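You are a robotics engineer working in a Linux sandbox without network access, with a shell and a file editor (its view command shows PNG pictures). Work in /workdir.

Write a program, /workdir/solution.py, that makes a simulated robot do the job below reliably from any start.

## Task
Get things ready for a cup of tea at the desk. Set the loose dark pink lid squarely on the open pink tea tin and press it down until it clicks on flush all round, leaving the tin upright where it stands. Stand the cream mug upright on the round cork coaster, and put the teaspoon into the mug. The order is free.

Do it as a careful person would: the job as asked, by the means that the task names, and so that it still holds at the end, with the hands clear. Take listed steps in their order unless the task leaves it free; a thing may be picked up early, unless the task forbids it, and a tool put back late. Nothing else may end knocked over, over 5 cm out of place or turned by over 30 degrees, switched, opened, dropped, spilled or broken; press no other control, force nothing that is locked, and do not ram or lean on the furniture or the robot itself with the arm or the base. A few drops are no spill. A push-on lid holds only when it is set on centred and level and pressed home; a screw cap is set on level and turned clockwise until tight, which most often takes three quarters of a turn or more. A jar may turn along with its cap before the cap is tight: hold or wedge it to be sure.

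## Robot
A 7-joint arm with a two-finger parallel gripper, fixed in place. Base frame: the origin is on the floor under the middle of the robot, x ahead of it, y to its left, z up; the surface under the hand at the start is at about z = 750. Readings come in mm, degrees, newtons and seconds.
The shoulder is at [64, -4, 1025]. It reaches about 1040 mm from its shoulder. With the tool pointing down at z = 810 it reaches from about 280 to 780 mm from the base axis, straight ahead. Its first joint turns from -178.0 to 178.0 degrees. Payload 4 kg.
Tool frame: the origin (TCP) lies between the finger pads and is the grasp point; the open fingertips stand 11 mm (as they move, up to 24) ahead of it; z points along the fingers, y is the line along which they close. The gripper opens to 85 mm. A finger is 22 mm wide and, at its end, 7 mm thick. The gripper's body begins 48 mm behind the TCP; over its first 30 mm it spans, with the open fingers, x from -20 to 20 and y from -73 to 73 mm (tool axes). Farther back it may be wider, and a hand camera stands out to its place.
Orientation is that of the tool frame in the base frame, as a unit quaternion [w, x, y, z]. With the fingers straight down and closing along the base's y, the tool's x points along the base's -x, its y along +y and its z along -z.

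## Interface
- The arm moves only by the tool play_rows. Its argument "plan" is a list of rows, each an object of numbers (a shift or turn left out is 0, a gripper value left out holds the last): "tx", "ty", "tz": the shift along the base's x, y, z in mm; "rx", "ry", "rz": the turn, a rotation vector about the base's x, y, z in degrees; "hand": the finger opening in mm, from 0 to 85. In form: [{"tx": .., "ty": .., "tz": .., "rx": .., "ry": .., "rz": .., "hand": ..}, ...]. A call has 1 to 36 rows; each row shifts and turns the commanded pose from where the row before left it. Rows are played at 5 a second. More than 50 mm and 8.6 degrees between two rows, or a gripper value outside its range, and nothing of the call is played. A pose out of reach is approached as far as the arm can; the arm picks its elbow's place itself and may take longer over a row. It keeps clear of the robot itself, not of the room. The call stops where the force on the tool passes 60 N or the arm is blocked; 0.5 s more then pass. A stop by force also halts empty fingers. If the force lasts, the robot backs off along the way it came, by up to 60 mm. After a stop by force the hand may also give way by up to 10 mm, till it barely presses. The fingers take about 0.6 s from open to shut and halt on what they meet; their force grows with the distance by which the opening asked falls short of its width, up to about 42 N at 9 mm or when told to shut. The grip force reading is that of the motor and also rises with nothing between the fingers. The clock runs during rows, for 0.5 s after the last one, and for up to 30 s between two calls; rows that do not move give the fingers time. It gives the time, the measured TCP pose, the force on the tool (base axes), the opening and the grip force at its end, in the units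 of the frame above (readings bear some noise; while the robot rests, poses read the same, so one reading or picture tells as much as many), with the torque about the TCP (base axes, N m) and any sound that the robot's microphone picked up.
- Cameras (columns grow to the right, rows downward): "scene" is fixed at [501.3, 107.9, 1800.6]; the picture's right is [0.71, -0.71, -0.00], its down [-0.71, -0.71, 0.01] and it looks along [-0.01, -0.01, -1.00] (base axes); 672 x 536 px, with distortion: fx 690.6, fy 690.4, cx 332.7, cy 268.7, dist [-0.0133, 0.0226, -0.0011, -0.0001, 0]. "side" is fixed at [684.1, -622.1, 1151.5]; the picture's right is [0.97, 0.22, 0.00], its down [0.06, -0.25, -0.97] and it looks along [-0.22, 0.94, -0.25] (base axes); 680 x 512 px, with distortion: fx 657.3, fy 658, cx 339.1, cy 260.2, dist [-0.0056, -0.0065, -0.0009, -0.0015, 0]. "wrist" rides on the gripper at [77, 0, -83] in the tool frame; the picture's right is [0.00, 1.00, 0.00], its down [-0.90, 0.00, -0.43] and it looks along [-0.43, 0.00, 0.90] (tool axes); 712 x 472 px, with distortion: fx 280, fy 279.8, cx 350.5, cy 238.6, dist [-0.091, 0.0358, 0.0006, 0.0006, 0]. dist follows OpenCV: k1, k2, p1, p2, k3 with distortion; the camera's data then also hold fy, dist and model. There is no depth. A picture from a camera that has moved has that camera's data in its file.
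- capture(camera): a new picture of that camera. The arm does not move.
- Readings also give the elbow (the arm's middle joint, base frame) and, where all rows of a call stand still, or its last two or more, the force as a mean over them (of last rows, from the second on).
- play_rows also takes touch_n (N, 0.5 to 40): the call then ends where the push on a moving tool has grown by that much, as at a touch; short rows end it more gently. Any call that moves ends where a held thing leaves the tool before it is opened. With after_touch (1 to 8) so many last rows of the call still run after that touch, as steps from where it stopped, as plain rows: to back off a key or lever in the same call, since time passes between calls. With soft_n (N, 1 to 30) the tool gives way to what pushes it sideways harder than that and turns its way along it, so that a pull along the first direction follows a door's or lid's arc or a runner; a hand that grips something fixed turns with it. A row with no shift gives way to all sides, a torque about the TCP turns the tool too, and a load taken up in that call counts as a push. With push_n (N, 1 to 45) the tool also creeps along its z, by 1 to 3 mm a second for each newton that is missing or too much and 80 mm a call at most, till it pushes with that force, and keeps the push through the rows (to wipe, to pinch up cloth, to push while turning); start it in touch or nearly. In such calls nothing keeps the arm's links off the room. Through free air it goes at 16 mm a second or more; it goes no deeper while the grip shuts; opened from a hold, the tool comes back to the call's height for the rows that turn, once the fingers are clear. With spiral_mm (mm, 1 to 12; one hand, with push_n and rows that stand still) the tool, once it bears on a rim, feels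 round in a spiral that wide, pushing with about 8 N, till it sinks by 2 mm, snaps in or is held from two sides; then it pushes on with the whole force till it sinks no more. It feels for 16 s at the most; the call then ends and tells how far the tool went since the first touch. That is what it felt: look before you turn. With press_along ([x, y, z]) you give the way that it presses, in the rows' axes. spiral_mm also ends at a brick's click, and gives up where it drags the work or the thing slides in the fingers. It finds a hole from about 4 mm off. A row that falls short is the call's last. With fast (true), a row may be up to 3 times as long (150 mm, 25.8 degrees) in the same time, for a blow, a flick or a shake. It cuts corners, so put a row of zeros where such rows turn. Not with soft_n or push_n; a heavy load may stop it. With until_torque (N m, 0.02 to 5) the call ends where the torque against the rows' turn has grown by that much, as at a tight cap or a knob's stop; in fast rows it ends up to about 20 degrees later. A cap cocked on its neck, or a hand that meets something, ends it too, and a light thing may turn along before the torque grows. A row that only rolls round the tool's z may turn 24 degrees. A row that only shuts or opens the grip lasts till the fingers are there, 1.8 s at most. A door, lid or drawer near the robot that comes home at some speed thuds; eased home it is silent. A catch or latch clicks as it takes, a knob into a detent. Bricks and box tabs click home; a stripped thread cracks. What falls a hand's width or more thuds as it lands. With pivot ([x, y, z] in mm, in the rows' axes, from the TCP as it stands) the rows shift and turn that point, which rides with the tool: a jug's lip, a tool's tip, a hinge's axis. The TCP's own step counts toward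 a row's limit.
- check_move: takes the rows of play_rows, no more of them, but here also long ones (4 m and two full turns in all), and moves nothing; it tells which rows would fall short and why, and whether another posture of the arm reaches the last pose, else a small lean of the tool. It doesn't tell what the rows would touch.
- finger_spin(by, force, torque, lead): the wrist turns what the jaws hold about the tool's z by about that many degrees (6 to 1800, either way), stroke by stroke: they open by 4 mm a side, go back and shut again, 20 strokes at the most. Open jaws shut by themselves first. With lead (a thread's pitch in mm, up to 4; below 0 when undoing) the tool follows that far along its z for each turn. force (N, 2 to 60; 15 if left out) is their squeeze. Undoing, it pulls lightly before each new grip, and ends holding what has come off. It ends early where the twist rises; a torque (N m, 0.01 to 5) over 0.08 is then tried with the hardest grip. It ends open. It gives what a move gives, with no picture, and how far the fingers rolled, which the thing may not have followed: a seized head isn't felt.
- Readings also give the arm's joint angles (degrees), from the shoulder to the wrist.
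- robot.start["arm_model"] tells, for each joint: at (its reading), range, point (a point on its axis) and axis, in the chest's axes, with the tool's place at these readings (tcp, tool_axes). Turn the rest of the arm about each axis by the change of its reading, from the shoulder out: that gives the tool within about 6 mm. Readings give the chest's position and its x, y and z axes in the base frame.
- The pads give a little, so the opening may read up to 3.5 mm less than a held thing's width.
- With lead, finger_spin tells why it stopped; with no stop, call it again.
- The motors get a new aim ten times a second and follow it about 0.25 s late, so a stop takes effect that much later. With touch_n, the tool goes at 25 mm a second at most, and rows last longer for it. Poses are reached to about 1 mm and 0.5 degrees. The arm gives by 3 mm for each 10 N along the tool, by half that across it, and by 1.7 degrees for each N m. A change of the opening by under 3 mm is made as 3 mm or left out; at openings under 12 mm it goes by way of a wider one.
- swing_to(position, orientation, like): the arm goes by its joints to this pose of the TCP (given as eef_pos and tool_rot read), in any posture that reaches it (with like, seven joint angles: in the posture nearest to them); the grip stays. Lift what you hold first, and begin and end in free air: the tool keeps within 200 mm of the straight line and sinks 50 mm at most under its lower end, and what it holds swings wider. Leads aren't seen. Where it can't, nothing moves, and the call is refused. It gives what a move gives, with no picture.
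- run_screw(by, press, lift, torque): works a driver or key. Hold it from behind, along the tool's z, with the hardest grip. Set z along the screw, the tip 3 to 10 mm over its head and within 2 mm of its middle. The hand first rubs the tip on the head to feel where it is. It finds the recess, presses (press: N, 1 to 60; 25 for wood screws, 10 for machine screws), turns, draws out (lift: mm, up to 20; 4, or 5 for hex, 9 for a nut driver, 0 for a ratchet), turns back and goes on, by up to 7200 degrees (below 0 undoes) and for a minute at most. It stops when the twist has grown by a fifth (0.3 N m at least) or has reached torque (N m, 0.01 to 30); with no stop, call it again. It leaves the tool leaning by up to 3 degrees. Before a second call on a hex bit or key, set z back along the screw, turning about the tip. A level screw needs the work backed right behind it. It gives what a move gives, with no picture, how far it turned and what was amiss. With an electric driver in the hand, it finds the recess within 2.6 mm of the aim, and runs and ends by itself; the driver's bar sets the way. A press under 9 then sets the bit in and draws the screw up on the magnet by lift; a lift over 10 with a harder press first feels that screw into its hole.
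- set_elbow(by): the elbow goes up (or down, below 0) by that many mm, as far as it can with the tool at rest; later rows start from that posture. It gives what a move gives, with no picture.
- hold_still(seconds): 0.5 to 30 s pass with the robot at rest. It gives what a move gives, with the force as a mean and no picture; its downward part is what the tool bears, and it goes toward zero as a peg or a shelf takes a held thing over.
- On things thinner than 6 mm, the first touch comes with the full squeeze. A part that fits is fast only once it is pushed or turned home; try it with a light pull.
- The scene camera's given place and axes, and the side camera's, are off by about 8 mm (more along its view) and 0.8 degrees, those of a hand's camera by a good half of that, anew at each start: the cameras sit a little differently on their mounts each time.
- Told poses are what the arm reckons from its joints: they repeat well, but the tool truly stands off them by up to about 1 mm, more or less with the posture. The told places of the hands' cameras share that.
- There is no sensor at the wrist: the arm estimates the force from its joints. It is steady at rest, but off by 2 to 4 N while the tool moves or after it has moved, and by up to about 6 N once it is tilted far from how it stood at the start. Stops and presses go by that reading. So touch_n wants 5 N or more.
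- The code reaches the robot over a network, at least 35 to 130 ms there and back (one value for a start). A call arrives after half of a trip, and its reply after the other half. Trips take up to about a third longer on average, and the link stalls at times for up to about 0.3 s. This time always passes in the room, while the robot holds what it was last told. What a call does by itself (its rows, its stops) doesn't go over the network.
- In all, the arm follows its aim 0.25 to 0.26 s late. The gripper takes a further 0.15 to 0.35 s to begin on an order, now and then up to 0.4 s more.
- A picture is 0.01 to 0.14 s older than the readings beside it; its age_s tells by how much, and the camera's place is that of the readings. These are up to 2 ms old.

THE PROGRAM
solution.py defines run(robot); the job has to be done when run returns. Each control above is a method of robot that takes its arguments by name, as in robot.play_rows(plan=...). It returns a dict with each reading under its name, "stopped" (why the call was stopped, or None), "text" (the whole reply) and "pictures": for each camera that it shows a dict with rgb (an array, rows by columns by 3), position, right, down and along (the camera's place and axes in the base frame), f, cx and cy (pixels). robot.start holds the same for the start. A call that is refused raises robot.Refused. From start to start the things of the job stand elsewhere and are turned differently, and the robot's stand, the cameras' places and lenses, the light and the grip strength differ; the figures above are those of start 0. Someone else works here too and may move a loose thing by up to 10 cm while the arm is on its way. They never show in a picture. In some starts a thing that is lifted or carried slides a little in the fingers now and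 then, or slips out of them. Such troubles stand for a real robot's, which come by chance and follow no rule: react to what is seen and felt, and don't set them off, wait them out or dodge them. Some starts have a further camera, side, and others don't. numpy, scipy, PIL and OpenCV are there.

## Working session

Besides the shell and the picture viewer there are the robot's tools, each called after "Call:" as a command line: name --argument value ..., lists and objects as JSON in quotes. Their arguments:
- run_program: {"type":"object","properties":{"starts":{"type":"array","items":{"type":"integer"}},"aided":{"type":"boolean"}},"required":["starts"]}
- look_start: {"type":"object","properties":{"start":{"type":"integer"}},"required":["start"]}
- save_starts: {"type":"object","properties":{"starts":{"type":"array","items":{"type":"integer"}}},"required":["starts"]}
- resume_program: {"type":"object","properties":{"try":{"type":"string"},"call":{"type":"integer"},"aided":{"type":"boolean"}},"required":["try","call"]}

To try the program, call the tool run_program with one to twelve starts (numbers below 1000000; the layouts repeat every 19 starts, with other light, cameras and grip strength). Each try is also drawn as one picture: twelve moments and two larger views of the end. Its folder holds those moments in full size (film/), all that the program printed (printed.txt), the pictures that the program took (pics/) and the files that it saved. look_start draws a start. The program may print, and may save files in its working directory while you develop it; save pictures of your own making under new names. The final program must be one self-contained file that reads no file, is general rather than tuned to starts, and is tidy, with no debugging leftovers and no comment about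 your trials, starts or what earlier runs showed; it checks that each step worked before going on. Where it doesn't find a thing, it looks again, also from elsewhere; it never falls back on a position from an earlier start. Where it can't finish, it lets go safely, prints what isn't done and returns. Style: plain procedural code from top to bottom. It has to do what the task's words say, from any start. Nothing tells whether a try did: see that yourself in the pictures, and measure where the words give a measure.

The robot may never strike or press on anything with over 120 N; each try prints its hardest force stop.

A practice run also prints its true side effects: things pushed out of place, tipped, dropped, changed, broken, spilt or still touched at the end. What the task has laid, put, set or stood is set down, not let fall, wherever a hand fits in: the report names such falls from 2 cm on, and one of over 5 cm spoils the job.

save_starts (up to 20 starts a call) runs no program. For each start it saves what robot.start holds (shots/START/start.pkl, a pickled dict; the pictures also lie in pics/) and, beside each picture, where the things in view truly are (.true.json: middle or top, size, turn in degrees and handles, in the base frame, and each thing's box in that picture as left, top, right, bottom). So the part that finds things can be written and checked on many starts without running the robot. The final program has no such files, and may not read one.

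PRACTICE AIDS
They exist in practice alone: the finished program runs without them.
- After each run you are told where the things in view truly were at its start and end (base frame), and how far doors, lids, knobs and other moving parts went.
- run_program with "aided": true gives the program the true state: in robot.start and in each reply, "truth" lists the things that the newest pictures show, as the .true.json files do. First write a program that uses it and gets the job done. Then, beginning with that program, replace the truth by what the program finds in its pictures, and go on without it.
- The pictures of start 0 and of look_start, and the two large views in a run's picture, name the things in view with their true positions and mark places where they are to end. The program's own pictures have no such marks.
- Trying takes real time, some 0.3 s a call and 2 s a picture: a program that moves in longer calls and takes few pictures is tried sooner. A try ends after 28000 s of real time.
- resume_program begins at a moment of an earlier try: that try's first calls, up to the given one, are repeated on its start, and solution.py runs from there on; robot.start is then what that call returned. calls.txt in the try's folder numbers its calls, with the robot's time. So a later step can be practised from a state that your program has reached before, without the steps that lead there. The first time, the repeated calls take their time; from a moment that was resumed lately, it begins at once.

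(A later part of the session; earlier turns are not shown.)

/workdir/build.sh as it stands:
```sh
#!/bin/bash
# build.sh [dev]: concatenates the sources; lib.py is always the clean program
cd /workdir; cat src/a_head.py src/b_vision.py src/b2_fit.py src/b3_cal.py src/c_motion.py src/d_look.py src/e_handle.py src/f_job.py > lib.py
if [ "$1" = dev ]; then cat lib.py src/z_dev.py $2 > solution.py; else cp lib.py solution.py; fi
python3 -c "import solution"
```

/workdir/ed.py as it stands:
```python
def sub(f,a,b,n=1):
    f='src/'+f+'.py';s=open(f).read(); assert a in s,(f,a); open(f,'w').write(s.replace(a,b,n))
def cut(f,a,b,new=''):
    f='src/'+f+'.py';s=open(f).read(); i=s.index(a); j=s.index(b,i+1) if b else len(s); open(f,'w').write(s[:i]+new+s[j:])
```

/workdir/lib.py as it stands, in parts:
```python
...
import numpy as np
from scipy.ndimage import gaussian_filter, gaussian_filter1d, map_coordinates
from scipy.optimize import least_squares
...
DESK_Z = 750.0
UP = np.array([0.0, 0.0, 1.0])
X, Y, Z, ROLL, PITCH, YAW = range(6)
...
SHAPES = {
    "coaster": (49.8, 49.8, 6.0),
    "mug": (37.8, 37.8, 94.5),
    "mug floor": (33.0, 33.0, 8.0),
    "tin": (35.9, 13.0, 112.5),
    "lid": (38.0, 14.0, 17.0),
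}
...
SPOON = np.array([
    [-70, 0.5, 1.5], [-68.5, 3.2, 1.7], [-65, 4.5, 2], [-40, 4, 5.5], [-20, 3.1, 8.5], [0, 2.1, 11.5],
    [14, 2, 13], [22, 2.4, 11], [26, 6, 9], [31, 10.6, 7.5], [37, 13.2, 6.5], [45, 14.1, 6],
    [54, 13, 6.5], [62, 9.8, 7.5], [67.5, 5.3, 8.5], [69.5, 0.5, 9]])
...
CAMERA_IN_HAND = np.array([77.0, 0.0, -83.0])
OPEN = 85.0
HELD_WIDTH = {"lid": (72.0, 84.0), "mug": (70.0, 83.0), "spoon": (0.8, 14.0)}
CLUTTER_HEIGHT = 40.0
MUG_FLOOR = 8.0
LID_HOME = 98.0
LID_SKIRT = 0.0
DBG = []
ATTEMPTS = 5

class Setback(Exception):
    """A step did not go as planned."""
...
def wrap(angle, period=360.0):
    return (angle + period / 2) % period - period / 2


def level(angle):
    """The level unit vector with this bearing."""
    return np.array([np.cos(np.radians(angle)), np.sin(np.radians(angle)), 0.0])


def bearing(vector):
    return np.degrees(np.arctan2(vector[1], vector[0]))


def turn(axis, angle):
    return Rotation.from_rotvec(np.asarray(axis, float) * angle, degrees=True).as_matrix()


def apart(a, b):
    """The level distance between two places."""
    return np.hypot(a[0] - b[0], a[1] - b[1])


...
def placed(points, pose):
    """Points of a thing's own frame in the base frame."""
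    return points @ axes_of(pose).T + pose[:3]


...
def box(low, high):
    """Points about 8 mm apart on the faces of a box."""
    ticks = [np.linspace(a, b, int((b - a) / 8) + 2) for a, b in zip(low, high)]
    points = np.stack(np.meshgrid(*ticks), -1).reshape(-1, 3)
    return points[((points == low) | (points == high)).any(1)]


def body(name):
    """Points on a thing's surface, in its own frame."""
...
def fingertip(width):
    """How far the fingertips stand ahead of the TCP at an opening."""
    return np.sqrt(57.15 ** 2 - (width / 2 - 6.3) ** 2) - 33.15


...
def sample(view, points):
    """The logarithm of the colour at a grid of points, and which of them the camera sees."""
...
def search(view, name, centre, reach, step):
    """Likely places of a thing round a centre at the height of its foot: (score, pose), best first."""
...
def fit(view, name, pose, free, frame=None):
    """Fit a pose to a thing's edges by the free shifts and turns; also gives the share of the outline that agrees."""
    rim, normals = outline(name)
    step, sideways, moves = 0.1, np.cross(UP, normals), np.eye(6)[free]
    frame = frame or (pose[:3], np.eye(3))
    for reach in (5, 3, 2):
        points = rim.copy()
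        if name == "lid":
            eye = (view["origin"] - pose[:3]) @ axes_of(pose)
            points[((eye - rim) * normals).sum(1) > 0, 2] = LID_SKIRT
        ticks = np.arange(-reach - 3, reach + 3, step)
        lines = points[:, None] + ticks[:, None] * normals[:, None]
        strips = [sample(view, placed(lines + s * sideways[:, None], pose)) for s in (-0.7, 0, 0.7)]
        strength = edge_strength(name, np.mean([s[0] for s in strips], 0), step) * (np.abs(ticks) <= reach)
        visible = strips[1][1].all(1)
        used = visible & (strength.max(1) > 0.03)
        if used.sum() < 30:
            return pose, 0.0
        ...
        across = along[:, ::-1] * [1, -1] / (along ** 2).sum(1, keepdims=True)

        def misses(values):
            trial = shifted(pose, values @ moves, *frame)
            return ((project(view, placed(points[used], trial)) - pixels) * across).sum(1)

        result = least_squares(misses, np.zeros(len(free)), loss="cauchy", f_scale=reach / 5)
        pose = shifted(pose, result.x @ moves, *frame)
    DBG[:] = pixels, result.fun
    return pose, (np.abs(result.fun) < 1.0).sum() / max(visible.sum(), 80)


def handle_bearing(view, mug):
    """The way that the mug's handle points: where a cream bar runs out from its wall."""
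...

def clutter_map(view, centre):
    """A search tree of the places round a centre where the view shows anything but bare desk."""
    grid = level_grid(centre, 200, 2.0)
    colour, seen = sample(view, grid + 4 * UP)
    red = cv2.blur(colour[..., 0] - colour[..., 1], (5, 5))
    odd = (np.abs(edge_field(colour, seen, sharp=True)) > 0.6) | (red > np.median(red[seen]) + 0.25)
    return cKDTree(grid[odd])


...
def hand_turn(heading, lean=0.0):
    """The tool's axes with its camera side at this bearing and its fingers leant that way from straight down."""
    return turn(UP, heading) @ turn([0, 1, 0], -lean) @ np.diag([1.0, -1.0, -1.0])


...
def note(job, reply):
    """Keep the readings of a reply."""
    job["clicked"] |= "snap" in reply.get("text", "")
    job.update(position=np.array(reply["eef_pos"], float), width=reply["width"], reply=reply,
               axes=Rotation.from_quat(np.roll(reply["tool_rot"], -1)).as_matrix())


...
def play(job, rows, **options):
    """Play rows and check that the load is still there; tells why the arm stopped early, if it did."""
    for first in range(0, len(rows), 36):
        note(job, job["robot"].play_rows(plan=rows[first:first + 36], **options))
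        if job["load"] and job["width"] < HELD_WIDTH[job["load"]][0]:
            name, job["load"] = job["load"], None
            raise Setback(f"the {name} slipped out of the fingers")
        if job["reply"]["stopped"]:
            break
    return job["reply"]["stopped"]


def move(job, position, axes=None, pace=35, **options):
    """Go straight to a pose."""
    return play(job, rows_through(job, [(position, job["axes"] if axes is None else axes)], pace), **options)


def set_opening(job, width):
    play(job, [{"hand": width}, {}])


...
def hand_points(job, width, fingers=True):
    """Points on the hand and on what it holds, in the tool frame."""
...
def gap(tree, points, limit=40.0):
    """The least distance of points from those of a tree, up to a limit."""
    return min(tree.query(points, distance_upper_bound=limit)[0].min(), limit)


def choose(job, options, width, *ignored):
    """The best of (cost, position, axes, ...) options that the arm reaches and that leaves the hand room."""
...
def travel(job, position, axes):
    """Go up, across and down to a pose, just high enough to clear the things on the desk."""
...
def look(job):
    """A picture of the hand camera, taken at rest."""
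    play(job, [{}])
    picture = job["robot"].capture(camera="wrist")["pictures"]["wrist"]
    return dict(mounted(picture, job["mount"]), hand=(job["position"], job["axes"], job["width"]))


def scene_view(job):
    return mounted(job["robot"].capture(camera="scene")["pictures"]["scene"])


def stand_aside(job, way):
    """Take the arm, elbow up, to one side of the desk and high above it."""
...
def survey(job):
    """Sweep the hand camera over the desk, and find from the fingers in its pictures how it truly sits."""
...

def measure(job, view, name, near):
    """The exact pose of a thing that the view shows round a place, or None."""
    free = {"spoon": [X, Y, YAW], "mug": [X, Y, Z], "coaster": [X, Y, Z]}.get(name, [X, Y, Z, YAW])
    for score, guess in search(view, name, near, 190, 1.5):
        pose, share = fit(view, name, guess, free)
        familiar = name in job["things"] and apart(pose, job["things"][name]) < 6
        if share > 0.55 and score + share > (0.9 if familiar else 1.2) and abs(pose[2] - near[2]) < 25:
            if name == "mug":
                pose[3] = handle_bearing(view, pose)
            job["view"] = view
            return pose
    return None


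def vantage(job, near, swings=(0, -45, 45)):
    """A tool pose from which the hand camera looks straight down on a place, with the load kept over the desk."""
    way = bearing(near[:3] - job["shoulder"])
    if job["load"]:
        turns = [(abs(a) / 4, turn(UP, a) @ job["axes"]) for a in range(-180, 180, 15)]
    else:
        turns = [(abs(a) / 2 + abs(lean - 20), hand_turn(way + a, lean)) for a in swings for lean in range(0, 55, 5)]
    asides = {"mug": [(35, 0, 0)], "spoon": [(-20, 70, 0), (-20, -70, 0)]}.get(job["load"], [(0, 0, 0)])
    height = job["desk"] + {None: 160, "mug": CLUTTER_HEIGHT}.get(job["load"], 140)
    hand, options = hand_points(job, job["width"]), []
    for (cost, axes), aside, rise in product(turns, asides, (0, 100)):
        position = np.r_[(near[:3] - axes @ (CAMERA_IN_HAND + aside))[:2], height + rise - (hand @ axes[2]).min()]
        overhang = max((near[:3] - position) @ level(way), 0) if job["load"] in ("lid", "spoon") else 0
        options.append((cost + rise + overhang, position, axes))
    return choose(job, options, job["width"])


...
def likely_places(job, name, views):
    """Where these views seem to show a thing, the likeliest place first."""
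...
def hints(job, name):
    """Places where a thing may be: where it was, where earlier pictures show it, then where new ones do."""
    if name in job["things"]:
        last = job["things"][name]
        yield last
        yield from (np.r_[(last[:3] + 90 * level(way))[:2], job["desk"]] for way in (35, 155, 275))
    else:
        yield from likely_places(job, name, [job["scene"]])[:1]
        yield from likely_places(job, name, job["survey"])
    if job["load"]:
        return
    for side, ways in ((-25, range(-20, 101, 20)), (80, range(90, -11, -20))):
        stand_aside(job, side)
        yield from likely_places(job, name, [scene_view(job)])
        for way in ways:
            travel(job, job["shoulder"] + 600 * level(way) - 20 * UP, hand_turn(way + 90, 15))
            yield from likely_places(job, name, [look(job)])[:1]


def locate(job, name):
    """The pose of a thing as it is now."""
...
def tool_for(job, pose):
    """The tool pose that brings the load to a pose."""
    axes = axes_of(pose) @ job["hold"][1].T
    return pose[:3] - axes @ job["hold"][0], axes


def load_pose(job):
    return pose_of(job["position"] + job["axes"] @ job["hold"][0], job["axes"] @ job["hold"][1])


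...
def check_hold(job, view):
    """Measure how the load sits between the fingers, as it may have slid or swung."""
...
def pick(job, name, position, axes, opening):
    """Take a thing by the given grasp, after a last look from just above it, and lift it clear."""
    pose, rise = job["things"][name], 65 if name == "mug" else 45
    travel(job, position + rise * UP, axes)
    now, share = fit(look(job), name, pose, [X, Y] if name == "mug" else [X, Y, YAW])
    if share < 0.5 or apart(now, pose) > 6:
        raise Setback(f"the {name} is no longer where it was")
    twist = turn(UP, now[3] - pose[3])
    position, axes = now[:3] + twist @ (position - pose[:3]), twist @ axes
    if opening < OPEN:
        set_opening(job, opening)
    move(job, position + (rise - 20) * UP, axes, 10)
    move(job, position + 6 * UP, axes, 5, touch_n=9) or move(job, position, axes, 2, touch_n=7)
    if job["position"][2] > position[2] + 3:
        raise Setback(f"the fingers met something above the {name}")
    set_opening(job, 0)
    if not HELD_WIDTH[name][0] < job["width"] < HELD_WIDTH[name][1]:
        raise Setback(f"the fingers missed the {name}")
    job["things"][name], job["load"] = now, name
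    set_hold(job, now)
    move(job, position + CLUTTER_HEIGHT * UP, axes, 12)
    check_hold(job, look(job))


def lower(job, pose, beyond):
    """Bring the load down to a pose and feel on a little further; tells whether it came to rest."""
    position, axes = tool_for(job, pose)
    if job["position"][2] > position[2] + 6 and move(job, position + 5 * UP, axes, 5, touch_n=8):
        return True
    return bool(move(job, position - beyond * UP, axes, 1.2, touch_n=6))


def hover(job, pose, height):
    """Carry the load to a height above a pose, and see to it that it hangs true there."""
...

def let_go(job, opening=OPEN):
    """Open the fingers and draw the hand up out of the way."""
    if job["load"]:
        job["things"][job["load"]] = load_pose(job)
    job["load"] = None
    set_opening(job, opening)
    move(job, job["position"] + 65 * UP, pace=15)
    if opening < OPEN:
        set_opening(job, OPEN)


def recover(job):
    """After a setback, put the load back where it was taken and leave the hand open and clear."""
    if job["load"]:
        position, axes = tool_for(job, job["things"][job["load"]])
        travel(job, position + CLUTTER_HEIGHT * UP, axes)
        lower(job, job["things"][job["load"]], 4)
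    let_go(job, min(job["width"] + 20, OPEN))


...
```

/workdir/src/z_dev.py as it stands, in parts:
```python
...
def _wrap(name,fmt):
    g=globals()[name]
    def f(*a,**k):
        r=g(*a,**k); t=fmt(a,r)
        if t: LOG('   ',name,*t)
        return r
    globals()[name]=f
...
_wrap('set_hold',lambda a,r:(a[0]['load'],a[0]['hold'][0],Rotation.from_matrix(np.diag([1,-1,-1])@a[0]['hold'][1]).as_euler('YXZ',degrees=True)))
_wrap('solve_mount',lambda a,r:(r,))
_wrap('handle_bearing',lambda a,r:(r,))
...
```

```bash
cd /workdir && python3 - <<'EOF'
from ed import *
sub('a_head','"lid": (38.0, 14.0, 17.0)','"lid": (38.0, 15.0, 16.7)')
sub('a_head','LID_SKIRT = 0.0\nDBG = []\n','')
sub('b2_fit','= LID_SKIRT','= -1')
sub('b2_fit','    DBG[:] = pixels, result.fun\n','')
sub('a_head','gaussian_filter1d, map_coordinates','gaussian_filter1d, map_coordinates, maximum_filter1d')
sub('b2_fit','def clutter_map','''def bar_in_mug(view, mug):
    """How sharply a bar, such as the handle of a spoon, stands out across the mug's smooth inner wall and rim."""
    rings = np.arange(26, 38)[:, None, None] * np.array([level(b) for b in range(360)])
    colour, _ = sample(view, mug[:3] + rings + SHAPES["mug"][2] * UP)
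    fine, coarse = (gaussian_filter1d(colour, width, axis=1, order=1, mode="wrap") for width in (1.2, 5))
    return np.median(maximum_filter1d(np.linalg.norm(fine - coarse, axis=-1), 21, mode="wrap"), axis=0).max()


def clutter_map''')
cut('d_look','def measure','def vantage','''def measure(job, view, name, near):
    """The exact pose of a thing that the view shows round a place, or None."""
    free = [X, Y] if name in ("mug", "coaster") else [X, Y, YAW]
    for score, guess in search(view, name, near, 190, 1.5):
        pose, share = fit(view, name, guess, free + [Z])
        if pose[2] < job["desk"] + (7 if name == "spoon" else 3) and job["things"]:
            pose, share = fit(view, name, np.r_[pose[:2], job["desk"], pose[3:]], free)
        familiar = name in job["things"] and apart(pose, job["things"][name]) < 6
        if share > 0.55 and score + share > (0.9 if familiar else 1.2) and abs(pose[2] - near[2]) < 30:
            if name == "mug":
                pose[3] = handle_bearing(view, pose)
            job["view"] = view
            return pose
    return None


''')
sub('d_look','pose[2] < job["desk"] + (7 if name == "spoon" else 3) and job["things"]','abs(pose[2] - job["desk"]) < (8 if name == "spoon" else 3)')
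cut('d_look','    if name in job["things"]:\n        last','    for side, ways','''    if name in job["things"]:
        last = job["things"][name]
        yield last
        yield np.r_[last[:2], job["desk"]]
        if job["load"]:
            yield from (last[:3] + 90 * level(way) for way in (35, 155, 275))
            return
    else:
        yield from likely_places(job, name, [job["scene"]])[:1]
        yield from likely_places(job, name, job["survey"])
''')
sub('c_motion','''            name, job["load"] = job["load"], None
''','''            name, job["load"] = job["load"], None
            job["things"][name] = np.r_[load_pose(job)[:2], job["desk"], 0, 0, 0]
''')
sub('e_handle','''    travel(job, position + rise * UP, axes)
    now,''','''    if opening < OPEN:
        set_opening(job, opening)
    travel(job, position + rise * UP, axes)
    now,''')
sub('e_handle','''    if opening < OPEN:
        set_opening(job, opening)
    move(job, position + (rise''','''    move(job, position + (rise''')
sub('e_handle','''    move(job, position + CLUTTER_HEIGHT * UP, axes, 12)
    check_hold(job, look(job))
''','''    move(job, position + CLUTTER_HEIGHT * UP, axes, 12)
''')
cut('e_handle','def recover',None,'''def put_down(job, pose):
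    """Set the load down at a pose and let go of it."""
    position, axes = tool_for(job, pose)
    travel(job, position + CLUTTER_HEIGHT * UP, axes)
    lower(job, pose, 6)
    let_go(job)


''')
cut('e_handle','def let_go','def put_down','''def let_go(job):
    """Part the fingers, draw the hand up out of the way and open it."""
    if job["load"]:
        job["things"][job["load"]] = load_pose(job)
    job["load"] = None
    opening = np.clip(job["width"] + 10, 16, OPEN)
    set_opening(job, opening)
    move(job, job["position"] + 65 * UP, pace=15)
    if opening < OPEN:
        set_opening(job, OPEN)


''')
sub('c_motion','[{"hand": width}, {}]','[{"hand": float(width)}, {}]')
open('src/f_job.py','w').write('''# ---------------------------------------------------------------- the lid

def lid_sits_square(job):
    """Look for the lid; tells whether it is over the tin's mouth, centred and turned like the tin."""
    lid, tin = locate(job, "lid"), job["things"]["tin"]
    return apart(lid, tin) < 5 and abs(lid[2] - tin[2] - LID_HOME) < 6 and abs(wrap(lid[3] - tin[3], 90)) < 6


def take_lid(job):
    """Take the lid by two sides that have room for the fingers."""
    tin, lid = job["things"]["tin"], job["things"]["lid"]
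    clutter = clutter_map(job["view"], lid)
    tips = np.vstack([box((-11, y, 0), (11, y + 5, 0)) for y in (-54, 49)])
    options = []
    for heading in lid[3] + np.arange(4) * 90:
        crowded = (clutter.query(lid[:3] + tips @ turn(UP, heading).T)[0] < 3).mean()
        cost = 100 * crowded + abs(wrap(heading - bearing(tin - lid))) / 10
        options.append((cost, lid[:3] + 15 * UP, hand_turn(heading), heading))
    grasp = choose(job, options, OPEN, "lid", "tin" if lid[2] > tin[2] + 80 else None)
    if grasp is None:
        raise Setback("there is no room to take the lid")
    lid[3] = grasp[2]
    pick(job, "lid", *grasp[:2], OPEN)


def seat_lid(job):
    """Set the held lid squarely over the tin's mouth, as far as it goes without force."""
    tin = locate(job, "tin")
    check_hold(job, job["view"])
    yaw = load_pose(job)[3]
    seats = [tin + [0, 0, LID_HOME, quarter, 0, 0] for quarter in range(0, 360, 90)]
    choice = choose(job, [(abs(wrap(s[3] - yaw)) / 5, *tool_for(job, s), s) for s in seats], OPEN, "tin")
    if choice is None:
        raise Setback("there is no room to set the lid on the tin")
    seat = choice[2]
    hover(job, seat, 34)
    position, axes = tool_for(job, seat)
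    move(job, position + 21 * UP, axes, 6)
    job["clicked"] = False
    rests = lower(job, seat, 5)
    if load_pose(job)[2] > seat[2] + 8:
        play(job, [{}] * 3, push_n=10, spiral_mm=4)
    if not rests or load_pose(job)[2] > seat[2] + 8:
        move(job, position + 34 * UP, axes, 8)
        raise Setback("the lid did not go over the rim of the tin")
    let_go(job)


def press_lid(job):
    """Press on the middle of the lid with the shut fingertips, and on its corners if that brings no click."""
    lid = job["things"]["lid"]
    axes = hand_turn(bearing(lid[:3] - job["shoulder"]))
    set_opening(job, 0)
    for x, y in ((0, 0), (18, 18), (-18, -18), (18, -18), (-18, 18)):
        top = placed(np.array([x, y, 18 + fingertip(0)]), lid)
        travel(job, top + 20 * UP, axes)
        if not (move(job, top + 6 * UP, axes, 5, touch_n=8) or move(job, top - 7 * UP, axes, 1.5, touch_n=6)):
            raise Setback("the fingertips did not meet the lid")
        play(job, [{}] * 8, push_n=45)
        if not job["clicked"]:
            play(job, [{"tz": -0.5}] * 6 + [{}] * 2)
        move(job, top + 30 * UP, axes, 10)
        if job["clicked"]:
            break
    let_go(job)


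def close_tin(job):
    if not lid_sits_square(job):
        take_lid(job)
        seat_lid(job)
        if not lid_sits_square(job):
            raise Setback("the lid does not sit squarely on the tin")
    press_lid(job)
    lid, tin = locate(job, "lid"), job["things"]["tin"]
    if not job["clicked"] or abs(lid[2] - tin[2] - LID_HOME) > 5:
        raise Setback("the lid has not clicked home")


# ---------------------------------------------------------------- the mug

def take_mug(job):
    """Take the mug round its body, with the fingers and the palm clear of its handle and rim."""
    mug = locate(job, "mug")
    way, position = bearing(mug[:3] - job["shoulder"]), mug[:3] + 77 * UP
    palm, tree = hand_points(job, OPEN, fingers=False), cKDTree(placed(body("mug"), mug))
    options = []
    for swing, lean in product(range(-90, 91, 5), range(10, 60, 5)):
        askew, axes = abs(wrap(mug[3] - way - swing, 180)), hand_turn(way + swing, lean)
        if askew < 52 and gap(tree, palm @ axes.T + position, 8) > 5:
            options.append((abs(swing) / 2 + abs(lean - 20) + 2 * max(askew - 40, 0), position, axes))
    grasp = choose(job, options, OPEN, "mug")
    if grasp is None:
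        raise Setback("the mug is out of reach")
    pick(job, "mug", *grasp, OPEN)


def mug_on_coaster(job):
    take_mug(job)
    coaster = locate(job, "coaster")
    check_hold(job, job["view"])
    yaw = load_pose(job)[3]
    stands = [np.r_[coaster[:3] + SHAPES["coaster"][2] * UP, yaw + a, 0, 0] for a in range(-180, 180, 10)]
    choice = choose(job, [(abs(s[3] - yaw) / 5, *tool_for(job, s), s) for s in stands], OPEN, "coaster")
    if choice is None:
        raise Setback("there is no room to stand the mug on the coaster")
    hover(job, choice[2], 34)
    if not lower(job, choice[2], 10):
        raise Setback("the mug did not come to rest on the coaster")
    let_go(job)
    mug = locate(job, "mug")
    move(job, job["position"] - 110 * level(bearing(job["axes"][:, 0])))
    under, share = fit(look(job), "coaster", coaster, [X, Y])
    if share < 0.3 or apart(mug, under) > 8:
        raise Setback("the mug does not stand in the middle of the coaster")


# ---------------------------------------------------------------- the spoon

def spoon_pinch(spoon, station, axes):
    """The tool's place for a pinch at a station along the lying spoon, with the fingertips just off the desk."""
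    rise = 0.9 + 8 * abs(axes[2, 0]) + PINCH_OPENING / 2 * abs(axes[2, 1])
    return spoon[:3] + station * level(spoon[3]) + rise * UP - axes[:, 2] * fingertip(10)


def handle_grasp(job, spoon):
    """A pinch on the spoon's handle that leaves its bowl free and in sight of the hand camera, or None."""
    turns = [(2 * abs(lean - 5), hand_turn(spoon[3], lean)) for lean in range(-5, 11, 5)]
    return choose(job, [(cost, spoon_pinch(spoon, -34, axes), axes) for cost, axes in turns], PINCH_OPENING, "spoon")


def lay_spoon_handy(job):
    """Take the spoon by its neck and lay it on bare desk close by, where its handle can be taken."""
    spoon = job["things"]["spoon"]
    clutter = clutter_map(job["view"], spoon).data
    clutter = cKDTree(clutter[cKDTree(placed(body("spoon"), spoon)).query(clutter)[0] > 18])
    changes = [np.r_[x, y, 0, a, 0, 0] for x, y, a in product(range(-90, 91, 15), range(-90, 91, 15), range(-180, 180, 15))]
    for change in sorted(changes, key=np.linalg.norm):
        place = spoon + change
        leeway = [place + np.r_[25 * level(bearing(place[:3] - job["shoulder"])), a, 0, 0] for a in (-15, 15)]
        if gap(clutter, placed(body("spoon"), place)) > 20 and all(handle_grasp(job, p) for p in leeway + [place]):
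            break
    else:
        raise Setback("there is no free place to lay the spoon")
    options, spin = [], turn(UP, change[3])
    for flip, way, lean in product((0, 180), range(0, 360, 30), range(0, 41, 10)):
        axes = turn(level(way), lean) @ hand_turn(spoon[3] + flip)
        if choose(job, [(0, spoon_pinch(place, 0, spin @ axes), spin @ axes)], PINCH_OPENING, "spoon"):
            options.append((lean + 60 * abs(axes[2, 1]), spoon_pinch(spoon, 0, axes), axes))
    grasp = choose(job, options, PINCH_OPENING, "spoon")
    if grasp is None:
        raise Setback("the spoon is out of reach")
    pick(job, "spoon", *grasp, PINCH_OPENING)
    put_down(job, place)


def spoon_in_mug(job):
    grasp = handle_grasp(job, locate(job, "spoon"))
    if grasp is None:
        lay_spoon_handy(job)
        grasp = handle_grasp(job, locate(job, "spoon"))
    if grasp is None:
        raise Setback("the spoon's handle is out of reach")
    pick(job, "spoon", *grasp, PINCH_OPENING)
    mug = locate(job, "mug")
    check_hold(job, job["view"])
    if mug_on_coaster in job["done"] and apart(mug, job["things"]["coaster"]) > 12:
        job["done"].remove(mug_on_coaster)
        raise Setback("the mug has been moved")
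    options = []
    for yaw in range(0, 360, 10):
        rest = np.r_[0, 0, 0, yaw, 66, 0.0]
        rest[:3] = mug[:3] + 21 * level(yaw) + (SHAPES["mug floor"][2] + 1) * UP - placed(SPOON[-1], rest)
        options.append((abs(wrap(yaw - load_pose(job)[3])) / 10, *tool_for(job, rest), rest))
    choice = choose(job, options, PINCH_OPENING, "mug", "coaster")
    if choice is None:
        raise Setback("there is no room to put the spoon into the mug")
    hover(job, choice[2], 110)
    position, axes = tool_for(job, choice[2])
    move(job, position + 100 * UP, axes, 6)
    lower(job, choice[2], 0)
    if job["position"][2] > position[2] + 15:
        move(job, position + 110 * UP, axes, 10)
        raise Setback("the spoon met something on its way into the mug")
    let_go(job)
    mug = locate(job, "mug")
    if bar_in_mug(job["view"], mug) < 0.04:
        raise Setback("the spoon does not show in the mug")


# ---------------------------------------------------------------- the job

def get_bearings(job):
    """Look the desk over and find the things that the others go on or into."""
    stand_aside(job, -25)
    job["scene"] = scene_view(job)
    survey(job)
    job["desk"] = np.median([locate(job, name)[2] for name in ("mug", "coaster", "tin")])


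def free_hand(job):
    """Put any load back where it was taken, and leave the hand open and clear."""
    if job["load"]:
        put_down(job, job["things"][job["load"]])
    else:
        let_go(job)


def attempt(job, step):
    """Do a step; tells whether it went through."""
    try:
        step(job)
    except (Setback, job["robot"].Refused) as trouble:
        print(f"Setback: {trouble}")
        return False
    return True


def run(robot):
    model, chest = robot.start["arm_model"], np.array(robot.start["chest position"])
    joints = np.vstack([model["point"], model["tcp"]]) + chest
    job = {"robot": robot, "limits": np.array(model["range"]), "shoulder": np.r_[joints[0, :2], joints[1, 2]],
           "links": np.linalg.norm(np.diff(joints[1::2], axis=0), axis=1),
           "mount": np.zeros(6), "desk": DESK_Z, "things": {}, "load": None, "clicked": False, "done": set()}
    note(job, robot.start)
    goals = {close_tin: "the lid pressed onto the tin", mug_on_coaster: "the mug on the coaster",
             spoon_in_mug: "the spoon in the mug"}
    ready = attempt(job, get_bearings) or attempt(job, get_bearings)
    tries_left = dict.fromkeys(goals, ATTEMPTS if ready else 0)
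    while waiting := [step for step in goals if step not in job["done"] and tries_left[step]]:
        step = waiting[0]
        tries_left[step] -= 1
        if attempt(job, step):
            job["done"].add(step)
        elif not (attempt(job, free_hand) or attempt(job, free_hand)):
            break
    attempt(job, free_hand)
    missing = [goal for step, goal in goals.items() if step not in job["done"]]
    print(f"Not done: {', '.join(missing)}." if missing else "All is ready for tea.")
''')
sub('a_head','MUG_FLOOR = 8.0\n','')
sub('a_head','OPEN = 85.0\n','OPEN = 85.0\nPINCH_OPENING = 22.0\n')
sub('z_dev',"_wrap('solve_mount'","_wrap('bar_in_mug',lambda a,r:('%.3f'%r,))\n_wrap('solve_mount'")
EOF
./build.sh dev; cat > t33.py <<'EOF'
import pickle,glob,numpy as np,lib,sys
from lib import *
o=[]
for d in sorted(glob.glob('runs/0*/views.pkl')):
    V=pickle.load(open(d,'rb'));r=[];sp=False
    for v in V:
        sp|=v['load']=='spoon'
        if 'mug' in v['things'] and not v['load'] and apart(v['origin'],v['things']['mug'])<15:
            p,s=fit(v,'mug',v['things']['mug'],[X,Y,Z])
            if s>.7:r.append('%.3f'%bar_in_mug(v,p)+'*'*sp)
    print(d[5:-10],*r)
EOF
python3 t33.py
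```

```text
007_start3 0.035 0.041 0.045
008_start0 0.027 0.030 0.040
008_start1 0.021 0.018
009_start2 0.025 0.025 0.038 0.379*
009_start4 0.022 0.021 0.021 0.261*
009_start5 0.026 0.030 0.307*
```

```bash
cd /workdir && wc -l src/*.py && cat src/f_job.py
```

```text
   51 src/a_head.py
   85 src/b2_fit.py
   35 src/b3_cal.py
  212 src/b_vision.py
  128 src/c_motion.py
  128 src/d_look.py
   96 src/e_handle.py
  239 src/f_job.py
   24 src/x_collect.py
   45 src/z_dev.py
 1043 total
# ---------------------------------------------------------------- the lid

def lid_sits_square(job):
    """Look for the lid; tells whether it is over the tin's mouth, centred and turned like the tin."""
    lid, tin = locate(job, "lid"), job["things"]["tin"]
    return apart(lid, tin) < 5 and abs(lid[2] - tin[2] - LID_HOME) < 6 and abs(wrap(lid[3] - tin[3], 90)) < 6


def take_lid(job):
    """Take the lid by two sides that have room for the fingers."""
    tin, lid = job["things"]["tin"], job["things"]["lid"]
    clutter = clutter_map(job["view"], lid)
    tips = np.vstack([box((-11, y, 0), (11, y + 5, 0)) for y in (-54, 49)])
    options = []
    for heading in lid[3] + np.arange(4) * 90:
        crowded = (clutter.query(lid[:3] + tips @ turn(UP, heading).T)[0] < 3).mean()
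        cost = 100 * crowded + abs(wrap(heading - bearing(tin - lid))) / 10
        options.append((cost, lid[:3] + 15 * UP, hand_turn(heading), heading))
    grasp = choose(job, options, OPEN, "lid", "tin" if lid[2] > tin[2] + 80 else None)
    if grasp is None:
        raise Setback("there is no room to take the lid")
    lid[3] = grasp[2]
    pick(job, "lid", *grasp[:2], OPEN)


def seat_lid(job):
    """Set the held lid squarely over the tin's mouth, as far as it goes without force."""
    tin = locate(job, "tin")
    check_hold(job, job["view"])
    yaw = load_pose(job)[3]
    seats = [tin + [0, 0, LID_HOME, quarter, 0, 0] for quarter in range(0, 360, 90)]
    choice = choose(job, [(abs(wrap(s[3] - yaw)) / 5, *tool_for(job, s), s) for s in seats], OPEN, "tin")
    if choice is None:
        raise Setback("there is no room to set the lid on the tin")
    seat = choice[2]
    hover(job, seat, 34)
    position, axes = tool_for(job, seat)
    move(job, position + 21 * UP, axes, 6)
    job["clicked"] = False
    rests = lower(job, seat, 5)
    if load_pose(job)[2] > seat[2] + 8:
        play(job, [{}] * 3, push_n=10, spiral_mm=4)
    if not rests or load_pose(job)[2] > seat[2] + 8:
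        move(job, position + 34 * UP, axes, 8)
        raise Setback("the lid did not go over the rim of the tin")
    let_go(job)


def press_lid(job):
    """Press on the middle of the lid with the shut fingertips, and on its corners if that brings no click."""
    lid = job["things"]["lid"]
    axes = hand_turn(bearing(lid[:3] - job["shoulder"]))
    set_opening(job, 0)
    for x, y in ((0, 0), (18, 18), (-18, -18), (18, -18), (-18, 18)):
        top = placed(np.array([x, y, 18 + fingertip(0)]), lid)
        travel(job, top + 20 * UP, axes)
        if not (move(job, top + 6 * UP, axes, 5, touch_n=8) or move(job, top - 7 * UP, axes, 1.5, touch_n=6)):
            raise Setback("the fingertips did not meet the lid")
        play(job, [{}] * 8, push_n=45)
        if not job["clicked"]:
            play(job, [{"tz": -0.5}] * 6 + [{}] * 2)
        move(job, top + 30 * UP, axes, 10)
        if job["clicked"]:
            break
    let_go(job)


def close_tin(job):
    if not lid_sits_square(job):
        take_lid(job)
        seat_lid(job)
        if not lid_sits_square(job):
            raise Setback("the lid does not sit squarely on the tin")
    press_lid(job)
    lid, tin = locate(job, "lid"), job["things"]["tin"]
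    if not job["clicked"] or abs(lid[2] - tin[2] - LID_HOME) > 5:
        raise Setback("the lid has not clicked home")


# ---------------------------------------------------------------- the mug

def take_mug(job):
    """Take the mug round its body, with the fingers and the palm clear of its handle and rim."""
    mug = locate(job, "mug")
    way, position = bearing(mug[:3] - job["shoulder"]), mug[:3] + 77 * UP
    palm, tree = hand_points(job, OPEN, fingers=False), cKDTree(placed(body("mug"), mug))
    options = []
    for swing, lean in product(range(-90, 91, 5), range(10, 60, 5)):
        askew, axes = abs(wrap(mug[3] - way - swing, 180)), hand_turn(way + swing, lean)
        if askew < 52 and gap(tree, palm @ axes.T + position, 8) > 5:
            options.append((abs(swing) / 2 + abs(lean - 20) + 2 * max(askew - 40, 0), position, axes))
    grasp = choose(job, options, OPEN, "mug")
    if grasp is None:
        raise Setback("the mug is out of reach")
    pick(job, "mug", *grasp, OPEN)


def mug_on_coaster(job):
    take_mug(job)
    coaster = locate(job, "coaster")
    check_hold(job, job["view"])
    yaw = load_pose(job)[3]
    stands = [np.r_[coaster[:3] + SHAPES["coaster"][2] * UP, yaw + a, 0, 0] for a in range(-180, 180, 10)]
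    choice = choose(job, [(abs(s[3] - yaw) / 5, *tool_for(job, s), s) for s in stands], OPEN, "coaster")
    if choice is None:
        raise Setback("there is no room to stand the mug on the coaster")
    hover(job, choice[2], 34)
    if not lower(job, choice[2], 10):
        raise Setback("the mug did not come to rest on the coaster")
    let_go(job)
    mug = locate(job, "mug")
    move(job, job["position"] - 110 * level(bearing(job["axes"][:, 0])))
    under, share = fit(look(job), "coaster", coaster, [X, Y])
    if share < 0.3 or apart(mug, under) > 8:
        raise Setback("the mug does not stand in the middle of the coaster")


# ---------------------------------------------------------------- the spoon

def spoon_pinch(spoon, station, axes):
    """The tool's place for a pinch at a station along the lying spoon, with the fingertips just off the desk."""
    rise = 0.9 + 8 * abs(axes[2, 0]) + PINCH_OPENING / 2 * abs(axes[2, 1])
    return spoon[:3] + station * level(spoon[3]) + rise * UP - axes[:, 2] * fingertip(10)


def handle_grasp(job, spoon):
    """A pinch on the spoon's handle that leaves its bowl free and in sight of the hand camera, or None."""
    turns = [(2 * abs(lean - 5), hand_turn(spoon[3], lean)) for lean in range(-5, 11, 5)]
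    return choose(job, [(cost, spoon_pinch(spoon, -34, axes), axes) for cost, axes in turns], PINCH_OPENING, "spoon")


def lay_spoon_handy(job):
    """Take the spoon by its neck and lay it on bare desk close by, where its handle can be taken."""
    spoon = job["things"]["spoon"]
    clutter = clutter_map(job["view"], spoon).data
    clutter = cKDTree(clutter[cKDTree(placed(body("spoon"), spoon)).query(clutter)[0] > 18])
    changes = [np.r_[x, y, 0, a, 0, 0] for x, y, a in product(range(-90, 91, 15), range(-90, 91, 15), range(-180, 180, 15))]
    for change in sorted(changes, key=np.linalg.norm):
        place = spoon + change
        leeway = [place + np.r_[25 * level(bearing(place[:3] - job["shoulder"])), a, 0, 0] for a in (-15, 15)]
        if gap(clutter, placed(body("spoon"), place)) > 20 and all(handle_grasp(job, p) for p in leeway + [place]):
            break
    else:
        raise Setback("there is no free place to lay the spoon")
    options, spin = [], turn(UP, change[3])
    for flip, way, lean in product((0, 180), range(0, 360, 30), range(0, 41, 10)):
        axes = turn(level(way), lean) @ hand_turn(spoon[3] + flip)
        if choose(job, [(0, spoon_pinch(place, 0, spin @ axes), spin @ axes)], PINCH_OPENING, "spoon"):
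            options.append((lean + 60 * abs(axes[2, 1]), spoon_pinch(spoon, 0, axes), axes))
    grasp = choose(job, options, PINCH_OPENING, "spoon")
    if grasp is None:
        raise Setback("the spoon is out of reach")
    pick(job, "spoon", *grasp, PINCH_OPENING)
    put_down(job, place)


def spoon_in_mug(job):
    grasp = handle_grasp(job, locate(job, "spoon"))
    if grasp is None:
        lay_spoon_handy(job)
        grasp = handle_grasp(job, locate(job, "spoon"))
    if grasp is None:
        raise Setback("the spoon's handle is out of reach")
    pick(job, "spoon", *grasp, PINCH_OPENING)
    mug = locate(job, "mug")
    check_hold(job, job["view"])
    if mug_on_coaster in job["done"] and apart(mug, job["things"]["coaster"]) > 12:
        job["done"].remove(mug_on_coaster)
        raise Setback("the mug has been moved")
    options = []
    for yaw in range(0, 360, 10):
        rest = np.r_[0, 0, 0, yaw, 66, 0.0]
        rest[:3] = mug[:3] + 21 * level(yaw) + (SHAPES["mug floor"][2] + 1) * UP - placed(SPOON[-1], rest)
        options.append((abs(wrap(yaw - load_pose(job)[3])) / 10, *tool_for(job, rest), rest))
    choice = choose(job, options, PINCH_OPENING, "mug", "coaster")
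    if choice is None:
        raise Setback("there is no room to put the spoon into the mug")
    hover(job, choice[2], 110)
    position, axes = tool_for(job, choice[2])
    move(job, position + 100 * UP, axes, 6)
    lower(job, choice[2], 0)
    if job["position"][2] > position[2] + 15:
        move(job, position + 110 * UP, axes, 10)
        raise Setback("the spoon met something on its way into the mug")
    let_go(job)
    mug = locate(job, "mug")
    if bar_in_mug(job["view"], mug) < 0.04:
        raise Setback("the spoon does not show in the mug")


# ---------------------------------------------------------------- the job

def get_bearings(job):
    """Look the desk over and find the things that the others go on or into."""
    stand_aside(job, -25)
    job["scene"] = scene_view(job)
    survey(job)
    job["desk"] = np.median([locate(job, name)[2] for name in ("mug", "coaster", "tin")])


def free_hand(job):
    """Put any load back where it was taken, and leave the hand open and clear."""
    if job["load"]:
        put_down(job, job["things"][job["load"]])
    else:
        let_go(job)


def attempt(job, step):
    """Do a step; tells whether it went through."""
    try:
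        step(job)
    except (Setback, job["robot"].Refused) as trouble:
        print(f"Setback: {trouble}")
        return False
    return True


def run(robot):
    model, chest = robot.start["arm_model"], np.array(robot.start["chest position"])
    joints = np.vstack([model["point"], model["tcp"]]) + chest
    job = {"robot": robot, "limits": np.array(model["range"]), "shoulder": np.r_[joints[0, :2], joints[1, 2]],
           "links": np.linalg.norm(np.diff(joints[1::2], axis=0), axis=1),
           "mount": np.zeros(6), "desk": DESK_Z, "things": {}, "load": None, "clicked": False, "done": set()}
    note(job, robot.start)
    goals = {close_tin: "the lid pressed onto the tin", mug_on_coaster: "the mug on the coaster",
             spoon_in_mug: "the spoon in the mug"}
    ready = attempt(job, get_bearings) or attempt(job, get_bearings)
    tries_left = dict.fromkeys(goals, ATTEMPTS if ready else 0)
    while waiting := [step for step in goals if step not in job["done"] and tries_left[step]]:
        step = waiting[0]
        tries_left[step] -= 1
        if attempt(job, step):
            job["done"].add(step)
        elif not (attempt(job, free_hand) or attempt(job, free_hand)):
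            break
    attempt(job, free_hand)
    missing = [goal for step, goal in goals.items() if step not in job["done"]]
    print(f"Not done: {', '.join(missing)}." if missing else "All is ready for tea.")
```

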